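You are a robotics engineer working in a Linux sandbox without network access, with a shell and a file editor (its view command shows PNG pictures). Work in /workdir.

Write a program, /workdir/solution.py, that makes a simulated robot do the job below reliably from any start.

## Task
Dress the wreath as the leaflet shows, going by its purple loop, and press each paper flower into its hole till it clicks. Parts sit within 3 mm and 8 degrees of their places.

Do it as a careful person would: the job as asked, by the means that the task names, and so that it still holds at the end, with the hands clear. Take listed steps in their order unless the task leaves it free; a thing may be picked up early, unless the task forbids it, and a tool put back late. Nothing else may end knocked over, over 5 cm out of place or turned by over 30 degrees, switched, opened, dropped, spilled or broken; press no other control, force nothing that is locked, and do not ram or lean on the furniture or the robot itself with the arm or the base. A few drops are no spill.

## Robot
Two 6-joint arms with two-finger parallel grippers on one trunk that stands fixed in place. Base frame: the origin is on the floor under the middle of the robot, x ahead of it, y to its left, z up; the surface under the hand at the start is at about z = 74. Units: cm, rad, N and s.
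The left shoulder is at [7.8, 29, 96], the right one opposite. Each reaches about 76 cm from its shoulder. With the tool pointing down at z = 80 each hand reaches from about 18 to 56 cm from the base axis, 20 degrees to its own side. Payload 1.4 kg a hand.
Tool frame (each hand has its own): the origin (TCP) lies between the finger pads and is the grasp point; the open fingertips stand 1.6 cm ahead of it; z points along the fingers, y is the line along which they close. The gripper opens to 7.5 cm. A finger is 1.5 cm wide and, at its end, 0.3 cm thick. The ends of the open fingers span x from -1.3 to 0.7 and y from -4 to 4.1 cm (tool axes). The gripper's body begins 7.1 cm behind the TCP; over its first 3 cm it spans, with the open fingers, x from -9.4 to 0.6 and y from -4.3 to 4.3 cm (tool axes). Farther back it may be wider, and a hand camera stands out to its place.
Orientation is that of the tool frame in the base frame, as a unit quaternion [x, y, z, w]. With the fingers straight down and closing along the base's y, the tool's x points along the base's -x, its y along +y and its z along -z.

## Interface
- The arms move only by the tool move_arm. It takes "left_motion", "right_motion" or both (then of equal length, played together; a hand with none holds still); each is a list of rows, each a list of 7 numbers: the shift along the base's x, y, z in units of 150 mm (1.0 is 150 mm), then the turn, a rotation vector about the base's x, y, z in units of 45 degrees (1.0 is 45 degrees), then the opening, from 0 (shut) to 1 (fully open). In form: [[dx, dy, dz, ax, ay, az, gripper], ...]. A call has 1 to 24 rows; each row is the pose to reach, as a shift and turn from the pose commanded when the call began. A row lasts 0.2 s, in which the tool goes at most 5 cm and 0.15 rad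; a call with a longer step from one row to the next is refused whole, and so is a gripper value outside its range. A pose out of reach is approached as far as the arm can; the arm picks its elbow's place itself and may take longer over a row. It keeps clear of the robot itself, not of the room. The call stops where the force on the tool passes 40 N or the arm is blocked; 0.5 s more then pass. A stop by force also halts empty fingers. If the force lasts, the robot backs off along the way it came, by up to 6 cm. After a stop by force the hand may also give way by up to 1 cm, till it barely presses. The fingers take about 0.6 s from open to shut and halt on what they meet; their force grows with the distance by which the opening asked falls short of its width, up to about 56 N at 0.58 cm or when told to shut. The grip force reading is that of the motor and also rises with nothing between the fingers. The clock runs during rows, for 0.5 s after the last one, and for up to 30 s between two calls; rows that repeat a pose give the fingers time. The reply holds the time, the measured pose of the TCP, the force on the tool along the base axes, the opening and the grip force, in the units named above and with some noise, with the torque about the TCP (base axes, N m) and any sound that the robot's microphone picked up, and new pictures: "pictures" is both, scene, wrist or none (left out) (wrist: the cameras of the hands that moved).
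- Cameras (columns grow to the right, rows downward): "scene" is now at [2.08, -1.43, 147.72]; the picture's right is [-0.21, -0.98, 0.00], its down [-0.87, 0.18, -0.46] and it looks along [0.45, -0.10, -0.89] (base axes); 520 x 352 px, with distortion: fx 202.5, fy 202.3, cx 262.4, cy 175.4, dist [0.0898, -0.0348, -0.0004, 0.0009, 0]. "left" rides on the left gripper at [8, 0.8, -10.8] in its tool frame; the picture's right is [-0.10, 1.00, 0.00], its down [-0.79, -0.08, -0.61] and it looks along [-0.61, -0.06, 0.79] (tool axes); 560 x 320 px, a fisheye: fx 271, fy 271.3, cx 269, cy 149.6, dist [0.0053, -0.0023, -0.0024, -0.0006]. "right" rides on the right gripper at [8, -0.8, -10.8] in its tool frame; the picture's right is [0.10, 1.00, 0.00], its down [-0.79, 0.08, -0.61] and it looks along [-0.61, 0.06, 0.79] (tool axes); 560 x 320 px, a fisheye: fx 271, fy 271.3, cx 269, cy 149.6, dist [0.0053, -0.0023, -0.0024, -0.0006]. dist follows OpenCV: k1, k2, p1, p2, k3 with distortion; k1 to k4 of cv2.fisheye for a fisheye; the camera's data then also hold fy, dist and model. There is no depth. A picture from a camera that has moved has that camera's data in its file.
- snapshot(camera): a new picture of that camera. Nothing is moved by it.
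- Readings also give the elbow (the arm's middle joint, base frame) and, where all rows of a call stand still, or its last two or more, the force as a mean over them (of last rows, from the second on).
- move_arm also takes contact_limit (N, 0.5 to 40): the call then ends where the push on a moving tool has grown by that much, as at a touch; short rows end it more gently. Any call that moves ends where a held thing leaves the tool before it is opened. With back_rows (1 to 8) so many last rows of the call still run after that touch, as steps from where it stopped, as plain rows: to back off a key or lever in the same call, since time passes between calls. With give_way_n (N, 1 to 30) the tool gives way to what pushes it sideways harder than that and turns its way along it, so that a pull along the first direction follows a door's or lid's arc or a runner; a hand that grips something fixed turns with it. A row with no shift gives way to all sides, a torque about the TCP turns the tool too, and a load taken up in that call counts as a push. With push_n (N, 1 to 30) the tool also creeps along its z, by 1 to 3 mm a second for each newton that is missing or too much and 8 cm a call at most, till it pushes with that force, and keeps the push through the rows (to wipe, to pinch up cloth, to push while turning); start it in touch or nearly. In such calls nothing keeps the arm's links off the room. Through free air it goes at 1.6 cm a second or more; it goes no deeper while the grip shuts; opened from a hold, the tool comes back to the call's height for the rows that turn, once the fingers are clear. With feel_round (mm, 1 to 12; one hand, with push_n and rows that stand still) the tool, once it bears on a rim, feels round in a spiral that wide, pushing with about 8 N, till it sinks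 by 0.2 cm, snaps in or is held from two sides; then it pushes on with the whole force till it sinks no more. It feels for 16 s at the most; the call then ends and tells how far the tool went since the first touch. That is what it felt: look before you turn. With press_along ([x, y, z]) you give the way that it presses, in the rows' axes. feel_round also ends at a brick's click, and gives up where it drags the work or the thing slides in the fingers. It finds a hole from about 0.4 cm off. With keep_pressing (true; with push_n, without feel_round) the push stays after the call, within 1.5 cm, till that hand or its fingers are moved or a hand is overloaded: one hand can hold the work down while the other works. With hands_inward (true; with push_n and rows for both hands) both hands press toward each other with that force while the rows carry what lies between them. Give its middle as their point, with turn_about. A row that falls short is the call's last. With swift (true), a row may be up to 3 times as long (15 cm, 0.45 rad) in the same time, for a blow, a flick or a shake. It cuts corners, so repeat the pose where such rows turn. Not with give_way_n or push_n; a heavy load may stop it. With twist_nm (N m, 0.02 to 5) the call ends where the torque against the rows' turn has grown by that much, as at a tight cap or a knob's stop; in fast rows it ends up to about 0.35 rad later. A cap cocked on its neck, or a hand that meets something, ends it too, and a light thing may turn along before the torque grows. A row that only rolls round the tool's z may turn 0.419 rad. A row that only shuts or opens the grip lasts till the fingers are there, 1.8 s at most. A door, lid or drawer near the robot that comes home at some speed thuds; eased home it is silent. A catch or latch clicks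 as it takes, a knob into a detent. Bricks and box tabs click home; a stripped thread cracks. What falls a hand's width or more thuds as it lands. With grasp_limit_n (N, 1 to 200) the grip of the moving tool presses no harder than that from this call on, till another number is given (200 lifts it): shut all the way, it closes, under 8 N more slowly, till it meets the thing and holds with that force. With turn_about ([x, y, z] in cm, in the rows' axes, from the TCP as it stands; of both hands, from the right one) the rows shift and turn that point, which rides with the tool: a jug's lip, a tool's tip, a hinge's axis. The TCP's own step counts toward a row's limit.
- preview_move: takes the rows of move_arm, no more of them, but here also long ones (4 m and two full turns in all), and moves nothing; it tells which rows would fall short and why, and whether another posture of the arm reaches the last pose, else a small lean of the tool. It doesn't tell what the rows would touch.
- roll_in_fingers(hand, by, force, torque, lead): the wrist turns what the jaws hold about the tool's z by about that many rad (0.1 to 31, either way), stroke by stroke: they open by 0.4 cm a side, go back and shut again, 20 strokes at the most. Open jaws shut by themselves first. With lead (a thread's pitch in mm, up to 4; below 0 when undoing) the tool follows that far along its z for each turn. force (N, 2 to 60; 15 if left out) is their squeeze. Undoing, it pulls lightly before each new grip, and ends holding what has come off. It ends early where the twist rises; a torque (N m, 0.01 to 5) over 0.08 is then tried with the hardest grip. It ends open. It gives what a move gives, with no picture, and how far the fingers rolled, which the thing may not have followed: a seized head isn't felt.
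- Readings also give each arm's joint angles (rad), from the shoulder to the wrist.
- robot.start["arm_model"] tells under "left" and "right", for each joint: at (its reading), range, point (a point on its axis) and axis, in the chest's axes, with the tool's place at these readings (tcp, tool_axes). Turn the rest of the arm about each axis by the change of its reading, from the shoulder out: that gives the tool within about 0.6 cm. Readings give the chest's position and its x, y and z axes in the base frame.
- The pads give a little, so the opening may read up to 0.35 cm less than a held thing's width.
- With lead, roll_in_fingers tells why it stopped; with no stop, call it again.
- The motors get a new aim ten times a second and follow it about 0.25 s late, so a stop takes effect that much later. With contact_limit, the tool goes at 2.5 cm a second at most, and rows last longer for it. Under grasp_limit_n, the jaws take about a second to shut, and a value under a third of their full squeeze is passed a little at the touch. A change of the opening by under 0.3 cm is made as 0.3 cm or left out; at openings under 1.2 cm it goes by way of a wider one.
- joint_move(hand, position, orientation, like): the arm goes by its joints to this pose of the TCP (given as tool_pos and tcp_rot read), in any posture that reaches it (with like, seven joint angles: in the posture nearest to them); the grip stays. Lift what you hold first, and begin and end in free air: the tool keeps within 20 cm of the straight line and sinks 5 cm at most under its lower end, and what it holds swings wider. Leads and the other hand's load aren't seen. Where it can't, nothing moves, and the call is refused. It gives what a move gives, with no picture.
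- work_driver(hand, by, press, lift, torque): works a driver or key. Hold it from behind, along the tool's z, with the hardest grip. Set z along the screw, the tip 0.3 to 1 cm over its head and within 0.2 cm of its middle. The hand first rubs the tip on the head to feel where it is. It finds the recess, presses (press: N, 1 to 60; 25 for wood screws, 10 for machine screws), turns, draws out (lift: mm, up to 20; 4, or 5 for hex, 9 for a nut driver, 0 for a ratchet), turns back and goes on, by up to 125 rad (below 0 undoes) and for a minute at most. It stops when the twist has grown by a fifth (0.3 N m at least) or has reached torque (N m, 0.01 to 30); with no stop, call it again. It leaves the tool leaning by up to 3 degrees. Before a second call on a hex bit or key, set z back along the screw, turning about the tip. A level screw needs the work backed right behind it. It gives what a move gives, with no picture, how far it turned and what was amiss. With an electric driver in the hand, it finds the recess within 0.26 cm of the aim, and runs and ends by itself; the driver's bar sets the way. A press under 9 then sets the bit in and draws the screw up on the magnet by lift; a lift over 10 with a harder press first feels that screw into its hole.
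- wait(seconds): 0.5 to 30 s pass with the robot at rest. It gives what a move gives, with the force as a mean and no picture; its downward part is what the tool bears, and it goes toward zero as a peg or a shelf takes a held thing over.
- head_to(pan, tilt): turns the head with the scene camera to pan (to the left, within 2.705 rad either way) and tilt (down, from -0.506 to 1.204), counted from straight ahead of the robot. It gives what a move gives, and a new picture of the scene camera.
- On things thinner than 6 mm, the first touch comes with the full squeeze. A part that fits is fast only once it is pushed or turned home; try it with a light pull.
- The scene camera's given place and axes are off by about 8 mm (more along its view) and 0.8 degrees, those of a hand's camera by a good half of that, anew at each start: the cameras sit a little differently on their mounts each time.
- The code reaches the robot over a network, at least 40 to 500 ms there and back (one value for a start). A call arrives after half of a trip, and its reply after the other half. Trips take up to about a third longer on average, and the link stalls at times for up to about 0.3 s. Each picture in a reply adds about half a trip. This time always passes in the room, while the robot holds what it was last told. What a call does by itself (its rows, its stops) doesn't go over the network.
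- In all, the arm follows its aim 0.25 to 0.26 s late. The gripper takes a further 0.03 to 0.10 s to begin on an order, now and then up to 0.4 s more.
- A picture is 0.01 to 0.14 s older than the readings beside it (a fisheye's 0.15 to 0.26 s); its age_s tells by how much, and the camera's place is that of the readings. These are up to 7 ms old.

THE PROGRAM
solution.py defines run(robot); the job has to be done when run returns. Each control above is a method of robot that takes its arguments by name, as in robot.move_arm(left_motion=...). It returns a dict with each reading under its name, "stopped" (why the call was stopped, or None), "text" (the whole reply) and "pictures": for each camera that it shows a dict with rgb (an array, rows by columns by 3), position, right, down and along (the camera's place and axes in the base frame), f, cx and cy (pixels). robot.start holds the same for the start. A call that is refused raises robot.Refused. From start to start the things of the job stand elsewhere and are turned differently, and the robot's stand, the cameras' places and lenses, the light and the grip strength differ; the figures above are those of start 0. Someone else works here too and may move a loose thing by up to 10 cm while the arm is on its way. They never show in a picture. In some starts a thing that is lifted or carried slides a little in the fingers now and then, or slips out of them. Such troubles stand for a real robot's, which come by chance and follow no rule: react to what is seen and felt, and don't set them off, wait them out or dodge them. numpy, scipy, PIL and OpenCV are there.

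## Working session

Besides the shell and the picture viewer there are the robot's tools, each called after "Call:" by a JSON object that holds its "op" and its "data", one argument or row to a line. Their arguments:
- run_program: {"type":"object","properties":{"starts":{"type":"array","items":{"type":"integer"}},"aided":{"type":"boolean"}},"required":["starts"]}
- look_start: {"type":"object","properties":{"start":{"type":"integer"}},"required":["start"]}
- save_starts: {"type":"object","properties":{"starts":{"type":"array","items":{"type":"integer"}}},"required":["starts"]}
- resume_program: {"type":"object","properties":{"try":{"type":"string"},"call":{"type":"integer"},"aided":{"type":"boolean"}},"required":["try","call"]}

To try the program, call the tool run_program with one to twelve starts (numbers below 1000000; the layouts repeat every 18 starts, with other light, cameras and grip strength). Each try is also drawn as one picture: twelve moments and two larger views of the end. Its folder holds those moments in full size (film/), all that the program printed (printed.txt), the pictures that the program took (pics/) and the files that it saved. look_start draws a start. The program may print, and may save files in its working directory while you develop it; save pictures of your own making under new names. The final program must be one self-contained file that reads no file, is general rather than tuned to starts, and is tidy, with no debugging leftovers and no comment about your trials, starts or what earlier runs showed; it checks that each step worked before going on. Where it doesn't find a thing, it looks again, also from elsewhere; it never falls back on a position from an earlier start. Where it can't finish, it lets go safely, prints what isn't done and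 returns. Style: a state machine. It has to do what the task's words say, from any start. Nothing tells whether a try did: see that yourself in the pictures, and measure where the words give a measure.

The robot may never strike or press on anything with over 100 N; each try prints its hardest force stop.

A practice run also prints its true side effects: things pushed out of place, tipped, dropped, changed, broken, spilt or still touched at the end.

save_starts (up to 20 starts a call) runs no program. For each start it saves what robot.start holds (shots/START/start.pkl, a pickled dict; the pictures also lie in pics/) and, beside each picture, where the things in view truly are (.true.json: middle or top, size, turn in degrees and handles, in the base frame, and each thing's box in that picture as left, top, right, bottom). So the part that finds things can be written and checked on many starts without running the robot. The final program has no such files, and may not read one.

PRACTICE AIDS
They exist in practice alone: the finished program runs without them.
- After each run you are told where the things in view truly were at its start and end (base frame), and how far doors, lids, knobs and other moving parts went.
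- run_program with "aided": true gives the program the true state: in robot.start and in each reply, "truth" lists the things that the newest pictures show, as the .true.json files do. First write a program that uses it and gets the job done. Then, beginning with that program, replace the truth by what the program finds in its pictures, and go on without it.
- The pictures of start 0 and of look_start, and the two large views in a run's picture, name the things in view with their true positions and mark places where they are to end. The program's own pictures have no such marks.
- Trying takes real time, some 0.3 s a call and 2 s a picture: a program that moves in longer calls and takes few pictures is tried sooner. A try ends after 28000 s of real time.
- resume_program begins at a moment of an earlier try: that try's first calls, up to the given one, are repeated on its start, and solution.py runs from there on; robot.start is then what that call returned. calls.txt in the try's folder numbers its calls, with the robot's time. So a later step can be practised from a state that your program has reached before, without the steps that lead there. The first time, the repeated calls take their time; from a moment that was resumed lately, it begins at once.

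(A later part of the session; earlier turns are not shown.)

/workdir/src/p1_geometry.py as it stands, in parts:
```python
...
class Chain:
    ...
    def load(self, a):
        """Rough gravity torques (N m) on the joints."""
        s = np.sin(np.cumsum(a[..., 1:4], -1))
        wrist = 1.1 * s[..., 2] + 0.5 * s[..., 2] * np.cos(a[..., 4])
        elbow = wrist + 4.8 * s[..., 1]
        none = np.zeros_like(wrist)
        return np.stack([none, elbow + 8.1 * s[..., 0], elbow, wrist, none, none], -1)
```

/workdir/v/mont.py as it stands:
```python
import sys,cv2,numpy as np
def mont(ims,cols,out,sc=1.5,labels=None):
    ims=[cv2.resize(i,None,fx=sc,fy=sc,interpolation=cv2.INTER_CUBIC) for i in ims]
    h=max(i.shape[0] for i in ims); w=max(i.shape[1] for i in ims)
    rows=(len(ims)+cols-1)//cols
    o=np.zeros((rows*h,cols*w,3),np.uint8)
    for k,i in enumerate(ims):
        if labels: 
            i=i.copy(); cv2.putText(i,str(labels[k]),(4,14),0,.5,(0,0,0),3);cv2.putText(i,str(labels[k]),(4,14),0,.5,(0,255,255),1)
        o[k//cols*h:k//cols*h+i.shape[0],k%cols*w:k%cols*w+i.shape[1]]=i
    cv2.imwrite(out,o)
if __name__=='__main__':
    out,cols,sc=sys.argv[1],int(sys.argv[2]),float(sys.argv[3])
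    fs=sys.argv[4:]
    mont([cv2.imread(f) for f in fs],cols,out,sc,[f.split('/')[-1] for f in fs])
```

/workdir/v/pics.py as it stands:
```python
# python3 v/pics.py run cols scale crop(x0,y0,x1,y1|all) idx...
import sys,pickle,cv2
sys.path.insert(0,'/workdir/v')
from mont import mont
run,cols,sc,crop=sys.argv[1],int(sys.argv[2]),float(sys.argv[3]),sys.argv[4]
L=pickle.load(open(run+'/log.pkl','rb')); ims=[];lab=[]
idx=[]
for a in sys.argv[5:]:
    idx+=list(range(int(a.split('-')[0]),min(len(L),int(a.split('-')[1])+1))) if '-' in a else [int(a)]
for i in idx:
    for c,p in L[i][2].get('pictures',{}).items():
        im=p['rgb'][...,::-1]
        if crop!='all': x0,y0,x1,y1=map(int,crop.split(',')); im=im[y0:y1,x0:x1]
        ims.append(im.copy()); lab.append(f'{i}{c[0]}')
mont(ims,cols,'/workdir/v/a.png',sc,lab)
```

Call:
{"op": "run_program", "data": {
  "starts": [12,5],
  "aided": true
}}

```text
start 12: the program ran to its end; ended at 197 s after 135 calls; force stops 0; side effects: wreath peony0 broken; wreath mum3 broken; picture: runs/009_start12/film.png
truly, at the start (base frame, cm): leafy wreath ring middle [43.5, 2.1, 75.2], turned -90.0 degrees; peony head middle [61.6, 41.8, 76.5], turned -136.0 degrees; rose head middle [50.7, -38.6, 75.2], turned 137.0 degrees; chrysanthemum head middle [48.4, -17.7, 76.2], turned -115.0 degrees; hydrangea head middle [68.0, 22.7, 76.6], turned 85.0 degrees; rose head middle [62.5, -30.0, 75.2], turned 42.0 degrees; rose head middle [61.9, 33.0, 75.2], turned 101.0 degrees; peony head middle [26.3, -38.8, 76.5], turned 96.0 degrees; chrysanthemum head middle [53.8, 23.7, 76.2], turned -78.0 degrees; rose head middle [41.0, 40.8, 76.3], turned 84.0 degrees; hydrangea head middle [25.0, -17.7, 76.6],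 turned 82.0 degrees; rose head middle [34.1, -18.3, 75.2], turned 7.0 degrees; chrysanthemum head middle [23.3, 40.3, 76.2], turned -75.0 degrees; peony head middle [36.1, -40.2, 76.5], turned 36.0 degrees; rose head middle [52.2, 46.0, 75.2], turned -11.0 degrees; chrysanthemum head middle [44.6, 22.1, 76.2], turned 127.0 degrees
truly, at the end (base frame, cm): leafy wreath ring middle [43.5, 2.1, 75.2], turned -90.0 degrees; peony head middle [40.7, 13.0, 77.2], turned 148.0 degrees; rose head middle [50.7, -38.6, 75.2], turned 137.0 degrees; chrysanthemum head middle [48.4, -17.7, 76.2], turned -115.0 degrees; hydrangea head middle [68.0, 22.7, 76.6], turned 85.0 degrees; rose head middle [62.5, -30.0, 75.2], turned 42.0 degrees; rose head middle [61.9, 33.0, 75.2], turned 101.0 degrees; peony head middle [26.3, -38.8, 76.5], turned 96.0 degrees; chrysanthemum head middle [53.8, 23.7, 76.2], turned -78.0 degrees; rose head middle [41.0, 40.8, 76.3], turned 84.0 degrees; hydrangea head middle [25.0, -17.7, 76.6], turned 82.0 degrees; rose head middle [34.1, -18.3, 75.2], turned 7.0 degrees; chrysanthemum head middle [23.3, 40.3, 76.2], turned -75.0 degrees; peony head middle [36.1, -40.2, 76.5], turned 36.0 degrees; rose head middle [52.2, 46.0, 75.2], turned -11.0 degrees; chrysanthemum head middle [50.4, 4.0, 78.0], turned -144.0 degrees

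start 5: the program ran to its end; ended at 286 s after 188 calls; force stops 0; side effects: none; picture: runs/009_start5/film.png
truly, at the start (base frame, cm): leafy wreath ring middle [43.5, -2.9, 75.2], turned -90.0 degrees; peony head middle [36.1, 17.8, 76.5], turned -20.0 degrees; rose head middle [62.2, -23.2, 75.2], turned 40.0 degrees; chrysanthemum head middle [45.8, -46.4, 76.2], turned 121.0 degrees; hydrangea head middle [48.5, 16.8, 75.6], turned 63.0 degrees; rose head middle [27.3, -27.6, 76.2], turned 161.0 degrees; rose head middle [68.9, 34.1, 75.2], turned 48.0 degrees; peony head middle [28.2, -42.5, 76.5], turned 93.0 degrees; chrysanthemum head middle [60.6, 23.1, 76.2], turned 171.0 degrees; rose head middle [57.5, 40.7, 75.2], turned 1.0 degrees; hydrangea head middle [62.5, -32.1, 76.6], turned 37.0 degrees; rose head middle [46.2, -22.2, 75.2], turned 167.0 degrees; chrysanthemum head middle [34.1, 39.9, 76.2], turned -41.0 degrees; peony head middle [58.2, -44.8, 76.5], turned 88.0 degrees; rose head middle [46.4, 39.5, 75.2], turned -168.0 degrees; chrysanthemum head middle [24.2, 23.0, 76.2], turned 6.0 degrees
truly, at the end (base frame, cm): leafy wreath ring middle [43.8, -2.6, 75.2], turned -91.0 degrees; peony head middle [36.1, 17.8, 76.5], turned -20.0 degrees; rose head middle [62.2, -23.2, 75.2], turned 40.0 degrees; chrysanthemum head middle [47.3, -54.2, 76.2], turned 122.0 degrees; hydrangea head middle [48.5, 16.8, 75.6], turned 63.0 degrees; rose head middle [27.3, -27.6, 76.2], turned 161.0 degrees; rose head middle [68.9, 34.1, 75.2], turned 48.0 degrees; peony head middle [28.2, -42.5, 76.5], turned 93.0 degrees; chrysanthemum head middle [55.3, 32.7, 76.2], turned 34.0 degrees; rose head middle [57.5, 40.7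, 75.2], turned 1.0 degrees; hydrangea head middle [64.5, -31.7, 75.6], turned 47.0 degrees; rose head middle [46.2, -22.2, 75.2], turned 167.0 degrees; chrysanthemum head middle [34.1, 39.9, 76.2], turned -41.0 degrees; peony head middle [58.2, -44.8, 76.5], turned 88.0 degrees; rose head middle [46.4, 39.5, 75.2], turned -168.0 degrees; chrysanthemum head middle [24.2, 23.0, 76.2], turned 6.0 degrees
```

```bash
cd /workdir; for s in 12 5; do echo "#### $s"; sed 's/ERRORS.*//' runs/009_start$s/notes.txt | cut -c1-330; done; cat runs/009_start12/printed.txt | tail -5
```

```text
#### 12
18: calib left 7 q 0.98 [ 0.75 -1.08  1.18 -1.32  1.9   2.82] [-0.7  -0.35 -0.07] 
18: ===== left peony head [61.6 41.8 76.5] 74.0
24: down t 42.7 p [61.63 41.81 77.73] lean 30.3 lag [  0   6   4 -17 -16   0] F [0.0, -0.2, -1.0] o 7.5 0.1  
26: grip t 44.5 p [61.53 41.74 77.69] lean 30.02 lag [  0   6   4 -12 -13   0] F [-0.4, 0.1, -0.3] o 3.76 48.9  ['heard: crack']
27:    truth peony head [61.6, 41.6, 76.6] tilt 2 yaw -136.0 wreath [43.5, 2.1, 75.2] -90.0
27: tip seen - truth [0.06 0.15 0.  ] 0.4713776
27: tip in tool [ 1.73 -0.03  3.26]
31: tip moved [0.03 0.02 0.01] 0.60679156 eyelet-H [-3.75 -2.13  0.  ]
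40: landed [ 1.86 -0.69] height 1.2
40: aligned t 67.4 p [39.66 12.14 81.11] lean 31.39 lag [  0   2   4   0 -16   0] F [-0.3, -0.9, -0.5] o 3.76 48.8  
41:    truth peony head [39.4, 12.0, 79.7] tilt 2 yaw -176.0 wreath [43.5, 2.1, 75.2] -90.0
42: stroke t 69.1 p [39.14 12.46 79.74] lean 29.14 lag [  1 -28   4   2   0   0] F [-2.4, 1.5, 4.2] o 3.76 49.2  
42: tip - H [-0.1   0.01 -0.17] joints moved [ 1. 38.  0.  2.  0.  0.] 47.16
43:    truth peony head [38.9, 12.3, 78.4] tilt 2 yaw -176.0 wreath [43.5, 2.1, 75.2] -90.0
44: press 2 t 70.8 p [39.15 12.47 79.74] lean 29.14 lag [  0  -9  -6 -15  -1   0] F [0.5, -0.1, 1.8] o 3.76 49.3  
44: tip - H [-0.09  0.03 -0.17]
45:    truth peony head [38.9, 12.3, 78.4] tilt 2 yaw -176.0 wreath [43.5, 2.1, 75.2] -90.0
46: press 4 t 72.4 p [39.13 12.44 79.74] lean 29.14 lag [ -1 -18 -13 -31   1   0] F [-0.5, -0.2, 3.6] o 3.76 48.7  
46: tip - H [-0.11 -0.   -0.17]
47:    truth peony head [38.9, 12.3, 78.4] tilt 2 yaw -176.0 wreath [43.5, 2.1, 75.2] -90.0
48: press 7 t 74.1 p [39.09 12.46 79.73] lean 29.03 lag [  0 -31 -22 -51   1   0] F [1.9, -1.0, 6.7] o 3.76 48.8  
48: tip - H [-0.16  0.02 -0.19]
49:    truth peony head [38.9, 12.3, 78.4] tilt 2 yaw -176.0 wreath [43.5, 2.1, 75.2] -90.0
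50: press 10 t 75.8 p [39.06 12.52 79.65] lean 28.86 lag [  1 -42 -31 -75   2  -1] F [-1.2, -0.1, 9.2] o 3.76 48.8  
50: tip - H [-0.2   0.08 -0.26]
51:    truth peony head [38.9, 12.3, 78.4] tilt 2 yaw -176.0 wreath [43.5, 2.1, 75.2] -90.0
52: press 14 t 77.5 p [38.96 12.53 79.62] lean 28.63 lag [  -1  -62  -44 -101    3    1] F [-1.1, 1.0, 12.9] o 3.76 49.0  
52: tip - H [-0.31  0.11 -0.29]
53:    truth peony head [38.9, 12.3, 78.4] tilt 2 yaw -176.0 wreath [43.5, 2.1, 75.2] -90.0
54: press 18 t 79.2 p [38.87 12.58 79.53] lean 28.35 lag [   0  -77  -56 -130    3   -1] F [1.0, 0.4, 15.9] o 3.76 49.3  
54: tip - H [-0.41  0.16 -0.39]
55:    truth peony head [38.9, 12.3, 78.3] tilt 2 yaw -176.0 wreath [43.5, 2.1, 75.2] -90.0
56: eased t 80.4 p [39.14 12.43 79.78] lean 29.19 lag [  0  -6   0 -10   0  -2] F [-0.2, 0.5, 2.4] o 3.76 48.8  
59:    truth peony head [40.7, 13.0, 77.2] tilt 58 yaw 148.0 wreath [43.5, 2.1, 75.2] -90.0
59: ===== left chrysanthemum head [44.6 22.1 76.2] 74.0
62: down t 88.8 p [44.65 22.07 77.9 ] lean 30.29 lag [ -1 -44 -16  37  -7  -2] F [-2.8, -0.6, 10.5] o 7.46 0.1  
64: grip t 90.7 p [45.29 22.39 77.68] lean 31.56 lag [  2 -30 -16   1 -26   4] F [-2.4, 1.0, 6.7] o 2.86 49.3  ['heard: crack']
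65:    truth chrysanthemum head [44.6, 22.7, 76.1] tilt 19 yaw 135.0 wreath [43.5, 2.1, 75.2] -90.0
65: tip seen - truth [ 0.35 -0.13  0.  ] 0.19942302
65: tip in tool [2.23 0.03 2.95]
69: tip moved [0.24 0.1  0.09] 0.340233 eyelet-H [ 1.58 -8.09  0.  ]
79: landed [ 1.88 -0.04] height 1.13
79: aligned t 114.4 p [52.23  7.85 81.27] lean 31.86 lag [  0   4   4   0 -18   0] F [-1.4, 0.3, -0.6] o 2.83 47.5  
80:    truth chrysanthemum head [51.4, 8.0, 79.6] tilt 16 yaw 120.0 wreath [43.5, 2.1, 75.2] -90.0
81: stroke t 116.3 p [51.74  8.11 79.61] lean 29.85 lag [  0 -25   4   2  -1   0] F [-3.1, 0.2, 1.8] o 2.83 47.5  
81: tip - H [-0.12  0.04 -0.45] joints moved [ 0. 34.  0.  2. -1.  0.] 34.68
82:    truth chrysanthemum head [50.9, 8.3, 78.0] tilt 17 yaw 120.0 wreath [43.5, 2.1, 75.2] -90.0
82: touch: tip change [ 0.17 -0.23 -0.62]
84: tip moved [-0.19  0.34 -0.06] 0.3214469 eyelet-H [0.07 0.17 0.  ]
98: landed [-1.77  4.47] height 1.71
98: aligned t 143.1 p [52.59  7.8  81.22] lean 32.61 lag [  0   5   4 -15 -20   0] F [-0.5, 1.3, -1.8] o 2.7 52.4  
99:    truth chrysanthemum head [51.8, 8.0, 79.6] tilt 16 yaw 121.0 wreath [43.5, 2.1, 75.2] -90.0
100: stroke t 144.8 p [52.04  8.06 79.55] lean 30.41 lag [  0 -34   2   7   0   0] F [-6.7, 3.0, 3.7] o 2.7 52.0  
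100: tip - H [-0.09  0.06  0.08] joints moved [ 0. 35. -2.  7.  0.  0.] 45.4
101:    truth chrysanthemum head [51.3, 8.2, 78.0] tilt 16 yaw 121.0 wreath [43.5, 2.1, 75.2] -90.0
101: touch: tip change [ 0.38 -0.05 -0.14]
103: tip moved [-0.28 -0.05 -0.1 ] 0.43354392 eyelet-H [-0.12  0.24  0.  ]
106: landed [0.21 0.17] height 1.65
106: aligned t 152.0 p [52.6   7.79 81.01] lean 32.56 lag [  0   5   4 -18   0   0] F [0.0, -0.1, -1.2] o 2.7 51.9  
107:    truth chrysanthemum head [51.9, 7.9, 79.4] tilt 15 yaw 121.0 wreath [43.5, 2.1, 75.2] -90.0
108: stroke t 153.7 p [52.22  7.94 79.54] lean 30.92 lag [ -2 -36   2   0   0   0] F [-6.9, 2.3, 4.8] o 2.68 52.0  
108: tip - H [ 0.07 -0.14  0.21] joints moved [-2. 32. -2.  0.  0.  0.] 44.14
109:    truth chrysanthemum head [51.4, 8.1, 78.0] tilt 16 yaw 121.0 wreath [43.5, 2.1, 75.2] -90.0
109: touch: tip change [0.17 0.39 0.14]
111: tip moved [-0.21 -0.34 -0.07] 0.37355658 eyelet-H [0.01 0.18 0.  ]
111: landed [0.64 0.74] height 1.34
111: aligned t 155.4 p [52.6   7.76 80.74] lean 32.39 lag [ 0 33  4 -2  0  0] F [2.4, -0.4, -3.8] o 2.68 52.0  
112:    truth chrysanthemum head [51.8, 7.9, 79.0] tilt 15 yaw 121.0 wreath [43.5, 2.1, 75.2] -90.0
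113: stroke t 157.2 p [52.22  7.92 79.54] lean 30.92 lag [  0 -37   4   2   1   0] F [-5.5, 2.6, 4.5] o 2.68 51.5  
113: tip - H [ 0.   -0.08  0.17] joints moved [ 0. 25.  0.  2.  1.  0.] 37.93
114:    truth chrysanthemum head [51.4, 8.1, 78.0] tilt 16 yaw 121.0 wreath [43.5, 2.1, 75.2] -90.0
114: touch: tip change [ 0.44  0.28 -0.06]
118:    truth chrysanthemum head [50.4, 4.0, 78.0] tilt 146 yaw -144.0 wreath [43.5, 2.1, 75.2] -90.0
134: calib right 7 q 1.12 [ 0.24 -0.74  0.93 -2.42 -1.11 -1.33] [ 1.    0.16 -1.31] 
#### 5
18: calib left 7 q 0.63 [-0.   -0.13 -0.33  0.65 -1.29 -2.45] [ 0.53 -0.03 -0.34] 
18: ===== left chrysanthemum head [60.6 23.1 76.2] 74.0
22: down t 39.3 p [60.56 23.01 76.87] lean 29.57 lag [ -2   5   4  -2 -13   1] F [-2.0, -0.8, -0.7] o 7.5 0.1  
24: grip t 41.4 p [60.62 23.   76.93] lean 29.68 lag [ -2   5   2  -2 -13   1] F [-2.8, 0.8, -1.3] o 0.0 39.6  
25:    truth chrysanthemum head [55.3, 32.7, 76.2] tilt 180 yaw 34.0 wreath [43.5, -2.9, 75.2] -90.0
25: tip seen - truth [-0.53 -0.17  0.  ] 0.29002827
25: tip in tool [ 7.6   8.67 -0.87]
29: tip moved [-0.36  0.06 -0.09] 0.07591611 eyelet-H [4.34 2.36 0.  ]
36: landed [1.09 0.62] height 1.18
36: aligned t 62.2 p [35.18 -6.41 80.33] lean 30.39 lag [  0   4   4   0 -11   0] F [-0.7, -0.2, -0.2] o 0.0 39.8  
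37:    truth peony head [36.1, 17.8, 76.5] tilt 0 yaw -20.0 wreath [43.5, -2.9, 75.2] -90.0
38: stroke t 64.1 p [34.76 -5.86 78.44] lean 28.01 lag [  0 -26   4   0   0   0] F [-2.1, 3.1, 3.0] o 0.0 39.8  
38: tip - H [-0.12  0.08 -0.35] joints moved [ 0. 43.  0.  0.  0.  0.] 46.81
39:    truth peony head [36.1, 17.8, 76.5] tilt 0 yaw -20.0 wreath [43.5, -2.9, 75.2] -90.0
40: press 2 t 66.0 p [34.74 -5.88 78.43] lean 28.0 lag [  0  -9  -5   3 -10   8] F [0.0, 0.5, 0.8] o 0.0 39.9  
40: tip - H [-0.13  0.06 -0.36]
41:    truth peony head [36.1, 17.8, 76.5] tilt 0 yaw -20.0 wreath [43.5, -2.9, 75.2] -90.0
42: press 4 t 67.9 p [34.45 -6.02 78.37] lean 27.77 lag [ -2 -18  -7   5 -14  14] F [-0.4, -0.2, 2.0] o 0.0 39.6  
42: tip - H [-0.39 -0.09 -0.49]
43:    truth peony head [36.1, 17.8, 76.5] tilt 0 yaw -20.0 wreath [43.5, -2.9, 75.2] -90.0
44: press 7 t 69.8 p [33.88 -6.24 77.94] lean 27.05 lag [  0 -22 -14   7 -15  19] F [1.0, 1.1, 5.5] o 0.0 39.7  
44: tip - H [-0.95 -0.35 -1.09]
45:    truth peony head [36.1, 17.8, 76.5] tilt 0 yaw -20.0 wreath [43.5, -2.9, 75.2] -90.0
46: press 10 t 71.7 p [33.74 -6.28 77.9 ] lean 26.96 lag [  4 -44 -21  13 -53  27] F [0.6, 0.6, 8.0] o 0.0 39.3  
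46: tip - H [-1.15 -0.42 -1.22]
47:    truth peony head [36.1, 17.8, 76.5] tilt 0 yaw -20.0 wreath [43.5, -2.9, 75.2] -90.0
48: press 14 t 73.6 p [33.64 -6.34 77.81] lean 26.85 lag [  7 -59 -31  18 -67  31] F [0.7, 1.1, 12.4] o 0.0 39.3  
48: tip - H [-1.41 -0.51 -1.46]
49:    truth peony head [36.1, 17.8, 76.5] tilt 0 yaw -20.0 wreath [43.5, -2.9, 75.2] -90.0
50: press 18 t 75.5 p [33.69 -6.34 77.82] lean 26.96 lag [ 14 -79 -39  23 -71  32] F [0.7, 4.6, 17.3] o 0.0 40.0  
50: tip - H [-1.66 -0.59 -1.72]
51:    truth peony head [36.1, 17.8, 76.5] tilt 0 yaw -20.0 wreath [43.5, -2.9, 75.2] -90.0
52: eased t 77.0 p [33.84 -6.34 78.  ] lean 27.15 lag [ 2 -4 -2  2 -3  2] F [-0.4, 1.6, 3.0] o 0.0 39.4  
55:    truth peony head [36.1, 17.8, 76.5] tilt 0 yaw -20.0 wreath [43.8, -2.6, 75.2] -91.0
71: calib right 7 q 1.62 [ 2.05 -1.56  2.06 -5.49  1.72  2.23] [ 0.19 -0.78 -0.88] 
71: ===== right chrysanthemum head [ 45.8 -46.4  76.2] 74.0
75: down t 122.5 p [ 45.74 -46.41  76.85] lean 29.68 lag [  0   5   4 -16   2   1] F [-0.9, 0.2, -0.9] o 7.5 0.1  
77: grip t 124.9 p [ 45.65 -46.3   76.86] lean 29.38 lag [ 0  3  4 -9 -3  1] F [-2.1, 0.7, 0.1] o 0.0 40.5  
78:    truth chrysanthemum head [47.1, -53.9, 76.3] tilt 172 yaw 121.0 wreath [43.8, -2.6, 75.2] -91.0
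78: tip seen - truth [ 0.74 -0.    0.  ] 0.10505655
78: tip in tool [-2.91 -6.2   4.89]
82: tip moved [-0.58  0.46 -0.28] 0.48980066 eyelet-H [1.36 0.14 0.  ]
90: landed [-1.79 -0.76] height 1.89
90: aligned t 147.9 p [32.65 -9.5  80.1 ] lean 31.46 lag [  1   1   4 -19   0   0] F [0.8, -0.6, -1.2] o 0.0 40.4  
91:    truth rose head [46.2, -22.2, 75.2] tilt 63 yaw 167.0 wreath [43.8, -2.6, 75.2] -91.0
92: stroke t 149.8 p [ 31.75 -10.34  77.93] lean 27.39 lag [ -1 -14   2   7   2   0] F [-1.7, 0.1, 3.1] o 0.0 40.5  
92: tip - H [-0.35 -0.36 -0.59] joints moved [-1. 70. -2.  7.  2.  0.] 66.45
93:    truth rose head [46.2, -22.2, 75.2] tilt 63 yaw 167.0 wreath [43.8, -2.6, 75.2] -91.0
93: touch: tip change [-0.61 -0.04 -0.35]
95: tip moved [-0.39  0.41 -0.2 ] 0.45764568 eyelet-H [1.5  0.29 0.  ]
96: landed [0.77 0.53] height 1.15
96: aligned t 153.7 p [ 32.17 -10.18  78.58] lean 28.82 lag [  0   1   4   0 -17   0] F [-1.9, -1.1, -0.6] o 0.0 39.7  
97:    truth rose head [46.2, -22.2, 75.2] tilt 63 yaw 167.0 wreath [43.8, -2.6, 75.2] -91.0
98: stroke t 155.6 p [ 31.51 -10.71  77.14] lean 26.14 lag [  1 -15   2   4   1  -1] F [-2.0, -2.2, 2.4] o 0.0 39.9  
98: tip - H [-0.22 -0.15 -0.5 ] joints moved [ 1. 49. -2.  4.  1. -1.] 46.96
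99:    truth rose head [46.2, -22.2, 75.2] tilt 63 yaw 167.0 wreath [43.8, -2.6, 75.2] -91.0
99: touch: tip change [ 0.75  0.14 -0.92]
101: tip moved [0.22 0.04 0.18] 0.32088095 eyelet-H [1.49 0.32 0.  ]
111: landed [0.35 0.76] height 1.38
111: aligned t 176.4 p [33.39 -9.7  78.29] lean 31.76 lag [  0   1   4   0 -18   0] F [-1.2, -0.8, -0.3] o 0.0 40.2  
112:    truth rose head [46.2, -22.2, 75.2] tilt 63 yaw 167.0 wreath [43.8, -2.6, 75.2] -91.0
113: stroke t 178.3 p [33.11 -9.93 77.71] lean 30.67 lag [  1 -51   3   4   3  -2] F [-7.2, -4.9, 13.9] o 0.0 40.3  
113: tip - H [0.27 0.21 0.72] joints moved [ 1. 19. -1.  4.  3. -2.] 52.67
114:    truth rose head [46.2, -22.2, 75.2] tilt 63 yaw 167.0 wreath [43.8, -2.6, 75.2] -91.0
114: touch: tip change [-1.15 -0.04  1.52]
116: tip moved [0.1  0.96 0.26] 0.4410087 eyelet-H [1.23 0.22 0.  ]
125: landed [ 3.25 -0.43] height -0.75
125: aligned t 197.2 p [ 31.59 -11.68  77.84] lean 26.23 lag [  0   1   4 -21   0   0] F [0.0, -0.1, -0.4] o 0.0 40.6  
126:    truth rose head [46.2, -22.2, 75.2] tilt 63 yaw 167.0 wreath [43.8, -2.6, 75.2] -91.0
127: stroke t 199.2 p [ 31.55 -11.67  77.79] lean 26.14 lag [  1 -14   4   0   0   2] F [-1.1, -2.7, 1.2] o 0.0 40.1  
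127: tip - H [-0.19 -0.17 -0.62] joints moved [1. 2. 0. 0. 0. 2.] -1.66
128:    truth rose head [46.2, -22.2, 75.2] tilt 63 yaw 167.0 wreath [43.8, -2.6, 75.2] -91.0
128: touch: tip change [ 1.02 -0.19 -1.15]
132:    truth rose head [46.2, -22.2, 75.2] tilt 63 yaw 167.0 wreath [43.8, -2.6, 75.2] -91.0
132: ===== right hydrangea head [ 62.5 -32.1  76.6] 74.0
136: down t 213.6 p [ 62.54 -32.09  78.  ] lean 30.17 lag [  0   6   2 -19 -16   0] F [2.7, 0.4, -1.4] o 7.5 0.0  
138: grip t 215.7 p [ 62.54 -32.12  78.  ] lean 30.17 lag [  0   6   2 -19 -14   2] F [1.9, -0.6, 0.0] o 0.0 37.5  
139:    truth hydrangea head [64.5, -31.7, 75.6] tilt 56 yaw 47.0 wreath [43.8, -2.6, 75.2] -91.0
139: tip seen - truth [1.24 0.34 0.  ] 0.17563102
139: tip in tool [-0.72  0.93  5.04]
143: tip moved [-0.72 -0.55 -0.32] 0.7630486 eyelet-H [0.16 0.42 0.  ]
147: landed [-1.75  0.49] height 1.86
147: aligned t 229.9 p [ 49.19 -10.42  81.33] lean 31.11 lag [  0   4   3 -18 -16  -2] F [0.4, 0.1, -1.3] o 0.0 37.4  
148:    truth rose head [46.2, -22.2, 75.2] tilt 63 yaw 167.0 wreath [43.8, -2.6, 75.2] -91.0
149: stroke t 231.8 p [ 48.42 -10.75  79.13] lean 28.07 lag [  0 -21   2   7   0   0] F [-4.6, -2.2, 2.6] o 0.0 37.3  
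149: tip - H [-0.33 -0.14 -0.55] joints moved [ 0. 49. -2.  7.  0.  0.] 47.77
150:    truth rose head [46.2, -22.2, 75.2] tilt 63 yaw 167.0 wreath [43.8, -2.6, 75.2] -91.0
150: touch: tip change [ 0.47 -0.16 -0.88]
152: tip moved [0.   0.01 0.  ] 0.57970333 eyelet-H [-0.05  0.47  0.  ]
158: landed [-0.89 -0.57] height 1.51
158: aligned t 245.0 p [49.65 -9.94 80.51] lean 32.1 lag [  0   4   4   0 -14   0] F [-0.1, -0.3, -1.6] o 0.0 37.5  
159:    truth rose head [46.2, -22.2, 75.2] tilt 63 yaw 167.0 wreath [43.8, -2.6, 75.2] -91.0
160: stroke t 246.9 p [ 49.02 -10.23  78.65] lean 29.63 lag [ -2 -23   2   5  -2   0] F [-2.8, -1.3, 1.9] o 0.0 37.7  
160: tip - H [-0.15 -0.11 -0.4 ] joints moved [-2. 42. -2.  5. -2.  0.] 42.41
161:    truth rose head [46.2, -22.2, 75.2] tilt 63 yaw 167.0 wreath [43.8, -2.6, 75.2] -91.0
161: touch: tip change [ 0.36 -0.08 -0.67]
163: tip moved [-0.08  0.   -0.05] 0.67126226 eyelet-H [0.03 0.44 0.  ]
168: landed [ 0.66 -0.84] height 1.53
168: aligned t 258.2 p [50.16 -9.65 79.96] lean 33.16 lag [  0   4   4   0 -14   0] F [0.1, 0.0, -1.5] o 0.0 37.1  
169:    truth rose head [46.2, -22.2, 75.2] tilt 63 yaw 167.0 wreath [43.8, -2.6, 75.2] -91.0
170: stroke t 260.2 p [49.53 -9.93 78.18] lean 30.8 lag [  0 -24   2   5   0   0] F [-3.2, -2.7, 2.6] o 0.0 37.6  
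170: tip - H [-0.16 -0.09 -0.35] joints moved [ 0. 40. -2.  5.  0.  0.] 41.47
171:    truth rose head [46.2, -22.2, 75.2] tilt 63 yaw 167.0 wreath [43.8, -2.6, 75.2] -91.0
171: touch: tip change [ 0.44 -0.09 -0.68]
173: tip moved [-0.05  0.03 -0.03] 0.70653397 eyelet-H [-0.03  0.38  0.  ]
180: landed [-1.88  1.32] height 1.92
180: aligned t 275.3 p [50.71 -9.34 79.86] lean 34.57 lag [  0   4   4   0 -15   0] F [0.8, -0.4, 0.5] o 0.0 37.6  
181:    truth rose head [46.2, -22.2, 75.2] tilt 63 yaw 167.0 wreath [43.8, -2.6, 75.2] -91.0
182: stroke t 277.2 p [49.99 -9.66 77.83] lean 31.93 lag [  0 -27   3   5   0  -2] F [-2.6, -1.3, 2.7] o 0.0 37.6  
182: tip - H [-0.21 -0.12 -0.26] joints moved [ 0. 44. -1.  5.  0. -2.] 47.84
183:    truth rose head [46.2, -22.2, 75.2] tilt 63 yaw 167.0 wreath [43.8, -2.6, 75.2] -91.0
183: touch: tip change [ 0.41 -0.1  -0.57]
187:    truth rose head [46.2, -22.2, 75.2] tilt 63 yaw 167.0 wreath [43.8, -2.6, 75.2] -91.0
```

```bash
cd /workdir; python3 - <<'E'
import pickle,sys,cv2
sys.path.insert(0,'v')
from mont import mont
ims=[];lab=[]
for s,I in((12,(25,27,31,41,43,55,63,65,80,82)),(5,(23,25,76,137,139))):
    L=pickle.load(open(f'runs/009_start{s}/log.pkl','rb'))
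    for i in I:
        for c,p in L[i][2].get('pictures',{}).items(): ims.append(p['rgb'][20:220,170:370,::-1].copy()); lab.append(f'{s}:{i}')
mont(ims,5,'v/a.png',2,lab)
E
```

```text
(no output)
```

View /workdir/v/a.png

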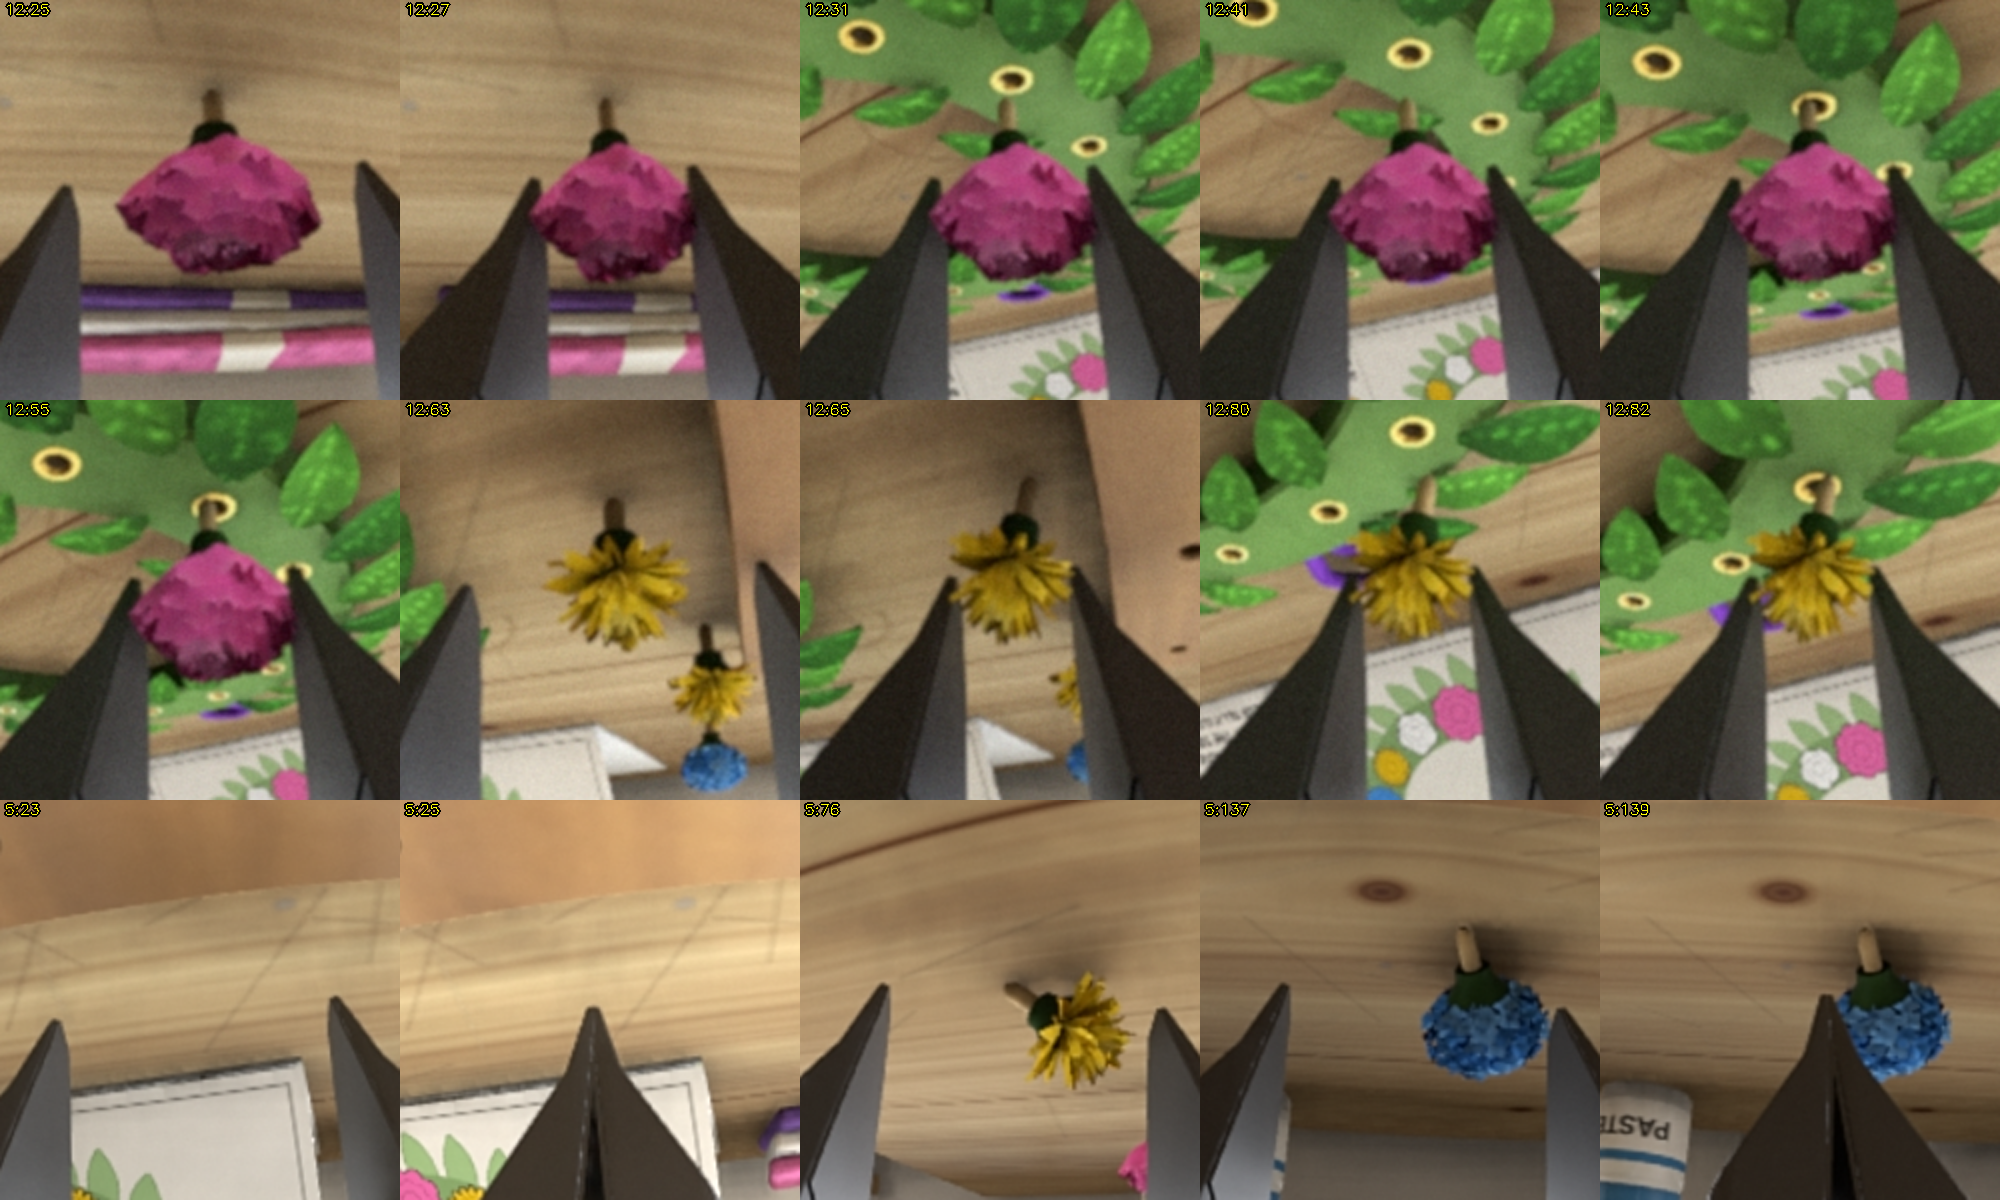

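```bash
cd /workdir; python3 v/pics.py runs/009_start12 5 7 250,48,305,103 31 41 43 49 55 82 101 109 114; cp v/a.png v/b.png; ls runs/009_start5/film; cat runs/009_start5/calls.txt | sed -n 17,26p | cut -c1-200
```

```text
00_0s.png
01_20s.png
02_41s.png
03_64s.png
04_81s.png
05_102s.png
06_125s.png
07_148s.png
08_175s.png
09_218s.png
10_256s.png
11_286s.png
17 29.3 s move_arm
18 29.4 s snapshot
19 30.8 s move_arm
20 35.1 s move_arm
21 37.3 s move_arm
22 39.3 s move_arm
23 39.4 s snapshot
24 41.4 s move_arm
25 41.5 s snapshot
26 43.5 s move_arm
```

View /workdir/v/b.png

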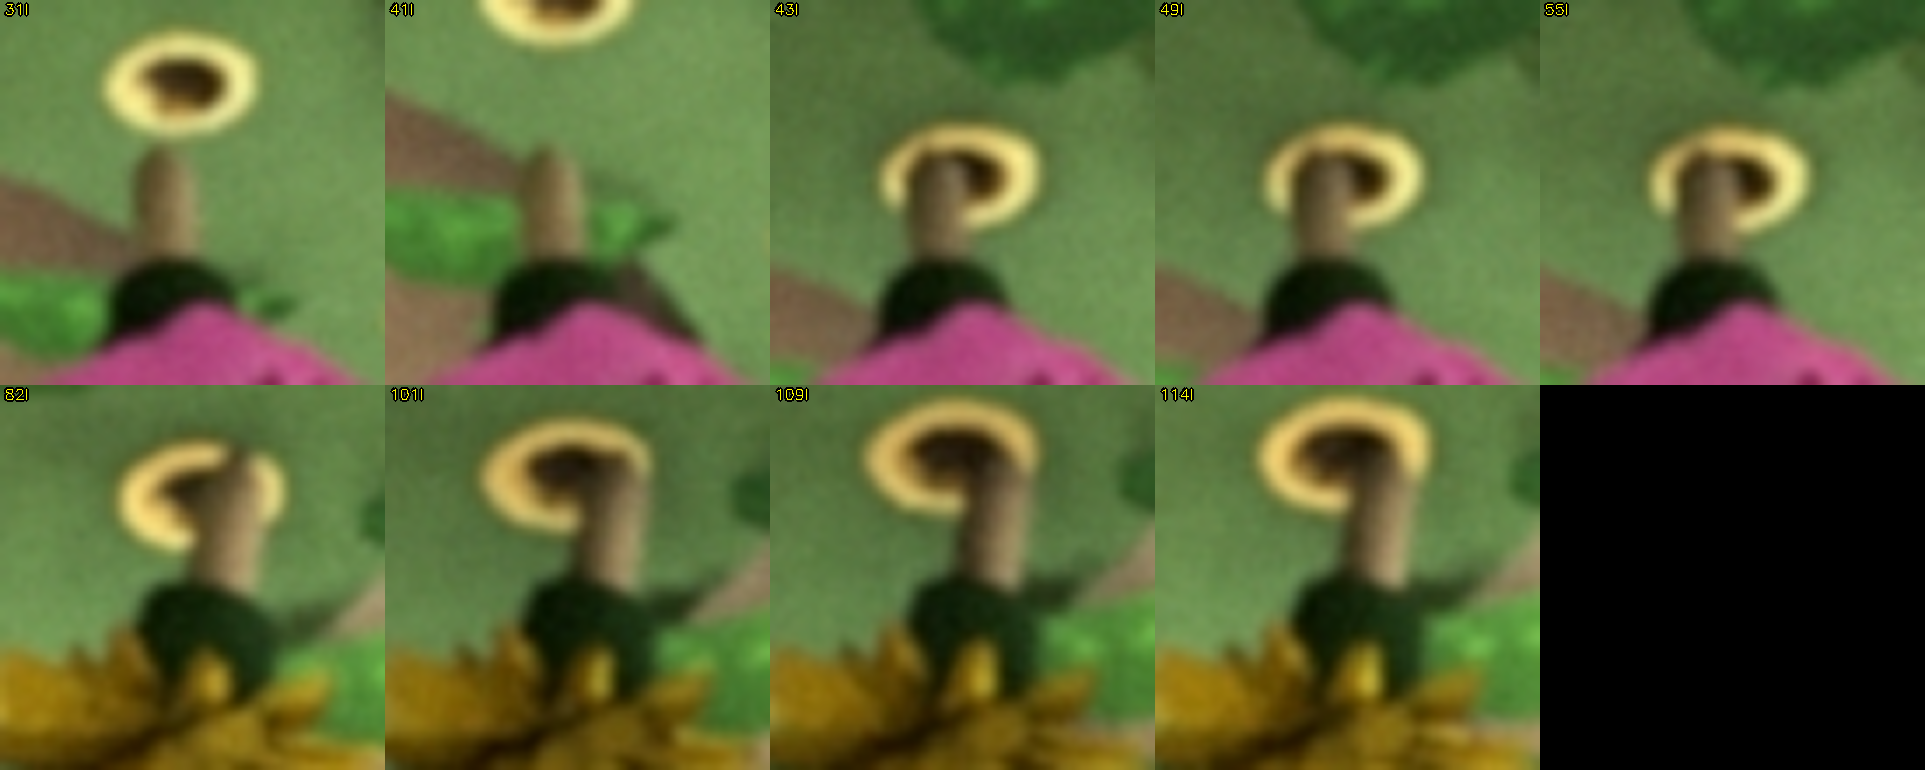

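View /workdir/runs/009_start5/film.png

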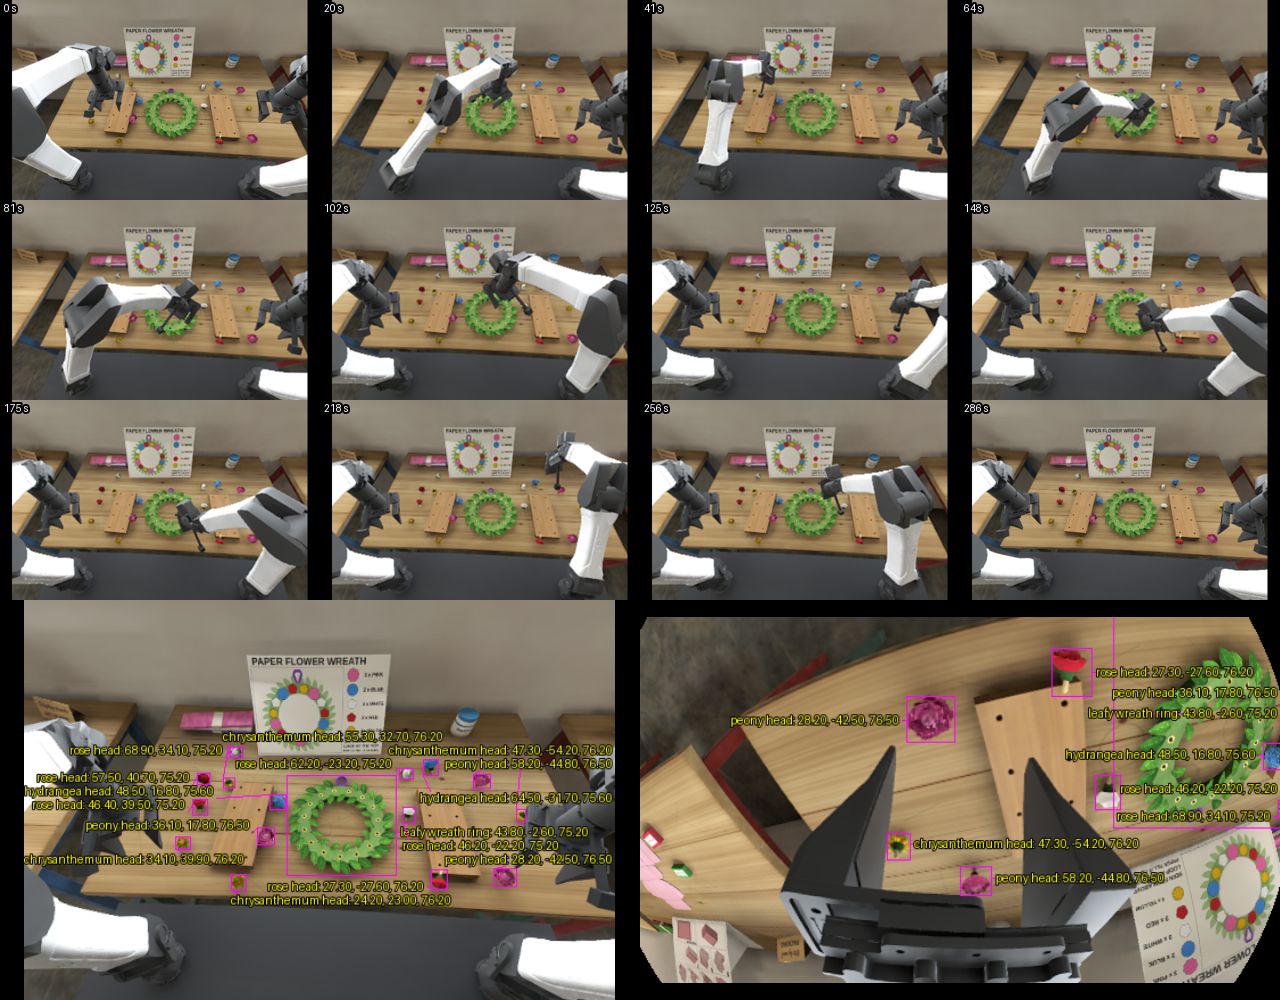

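```bash
cd /workdir; python3 - <<'E'
import cv2,glob,sys
sys.path.insert(0,'v')
from mont import mont
f=sorted(glob.glob('runs/009_start5/film/*.png')); I=[cv2.imread(x) for x in f]; print(I[0].shape)
h,w=I[0].shape[:2]; k=w/296
def c(i,x,y,r=45): return I[i][max(0,int((y-r)*k)):int((y+r)*k),max(0,int((x-r)*k)):int((x+r)*k)]
mont([c(7,185,120),c(8,185,125),c(4,165,100),c(1,160,90),c(5,175,80),c(9,235,60)],3,'v/a.png',600/(90*k))
E
```

```text
(400, 640, 3)
```

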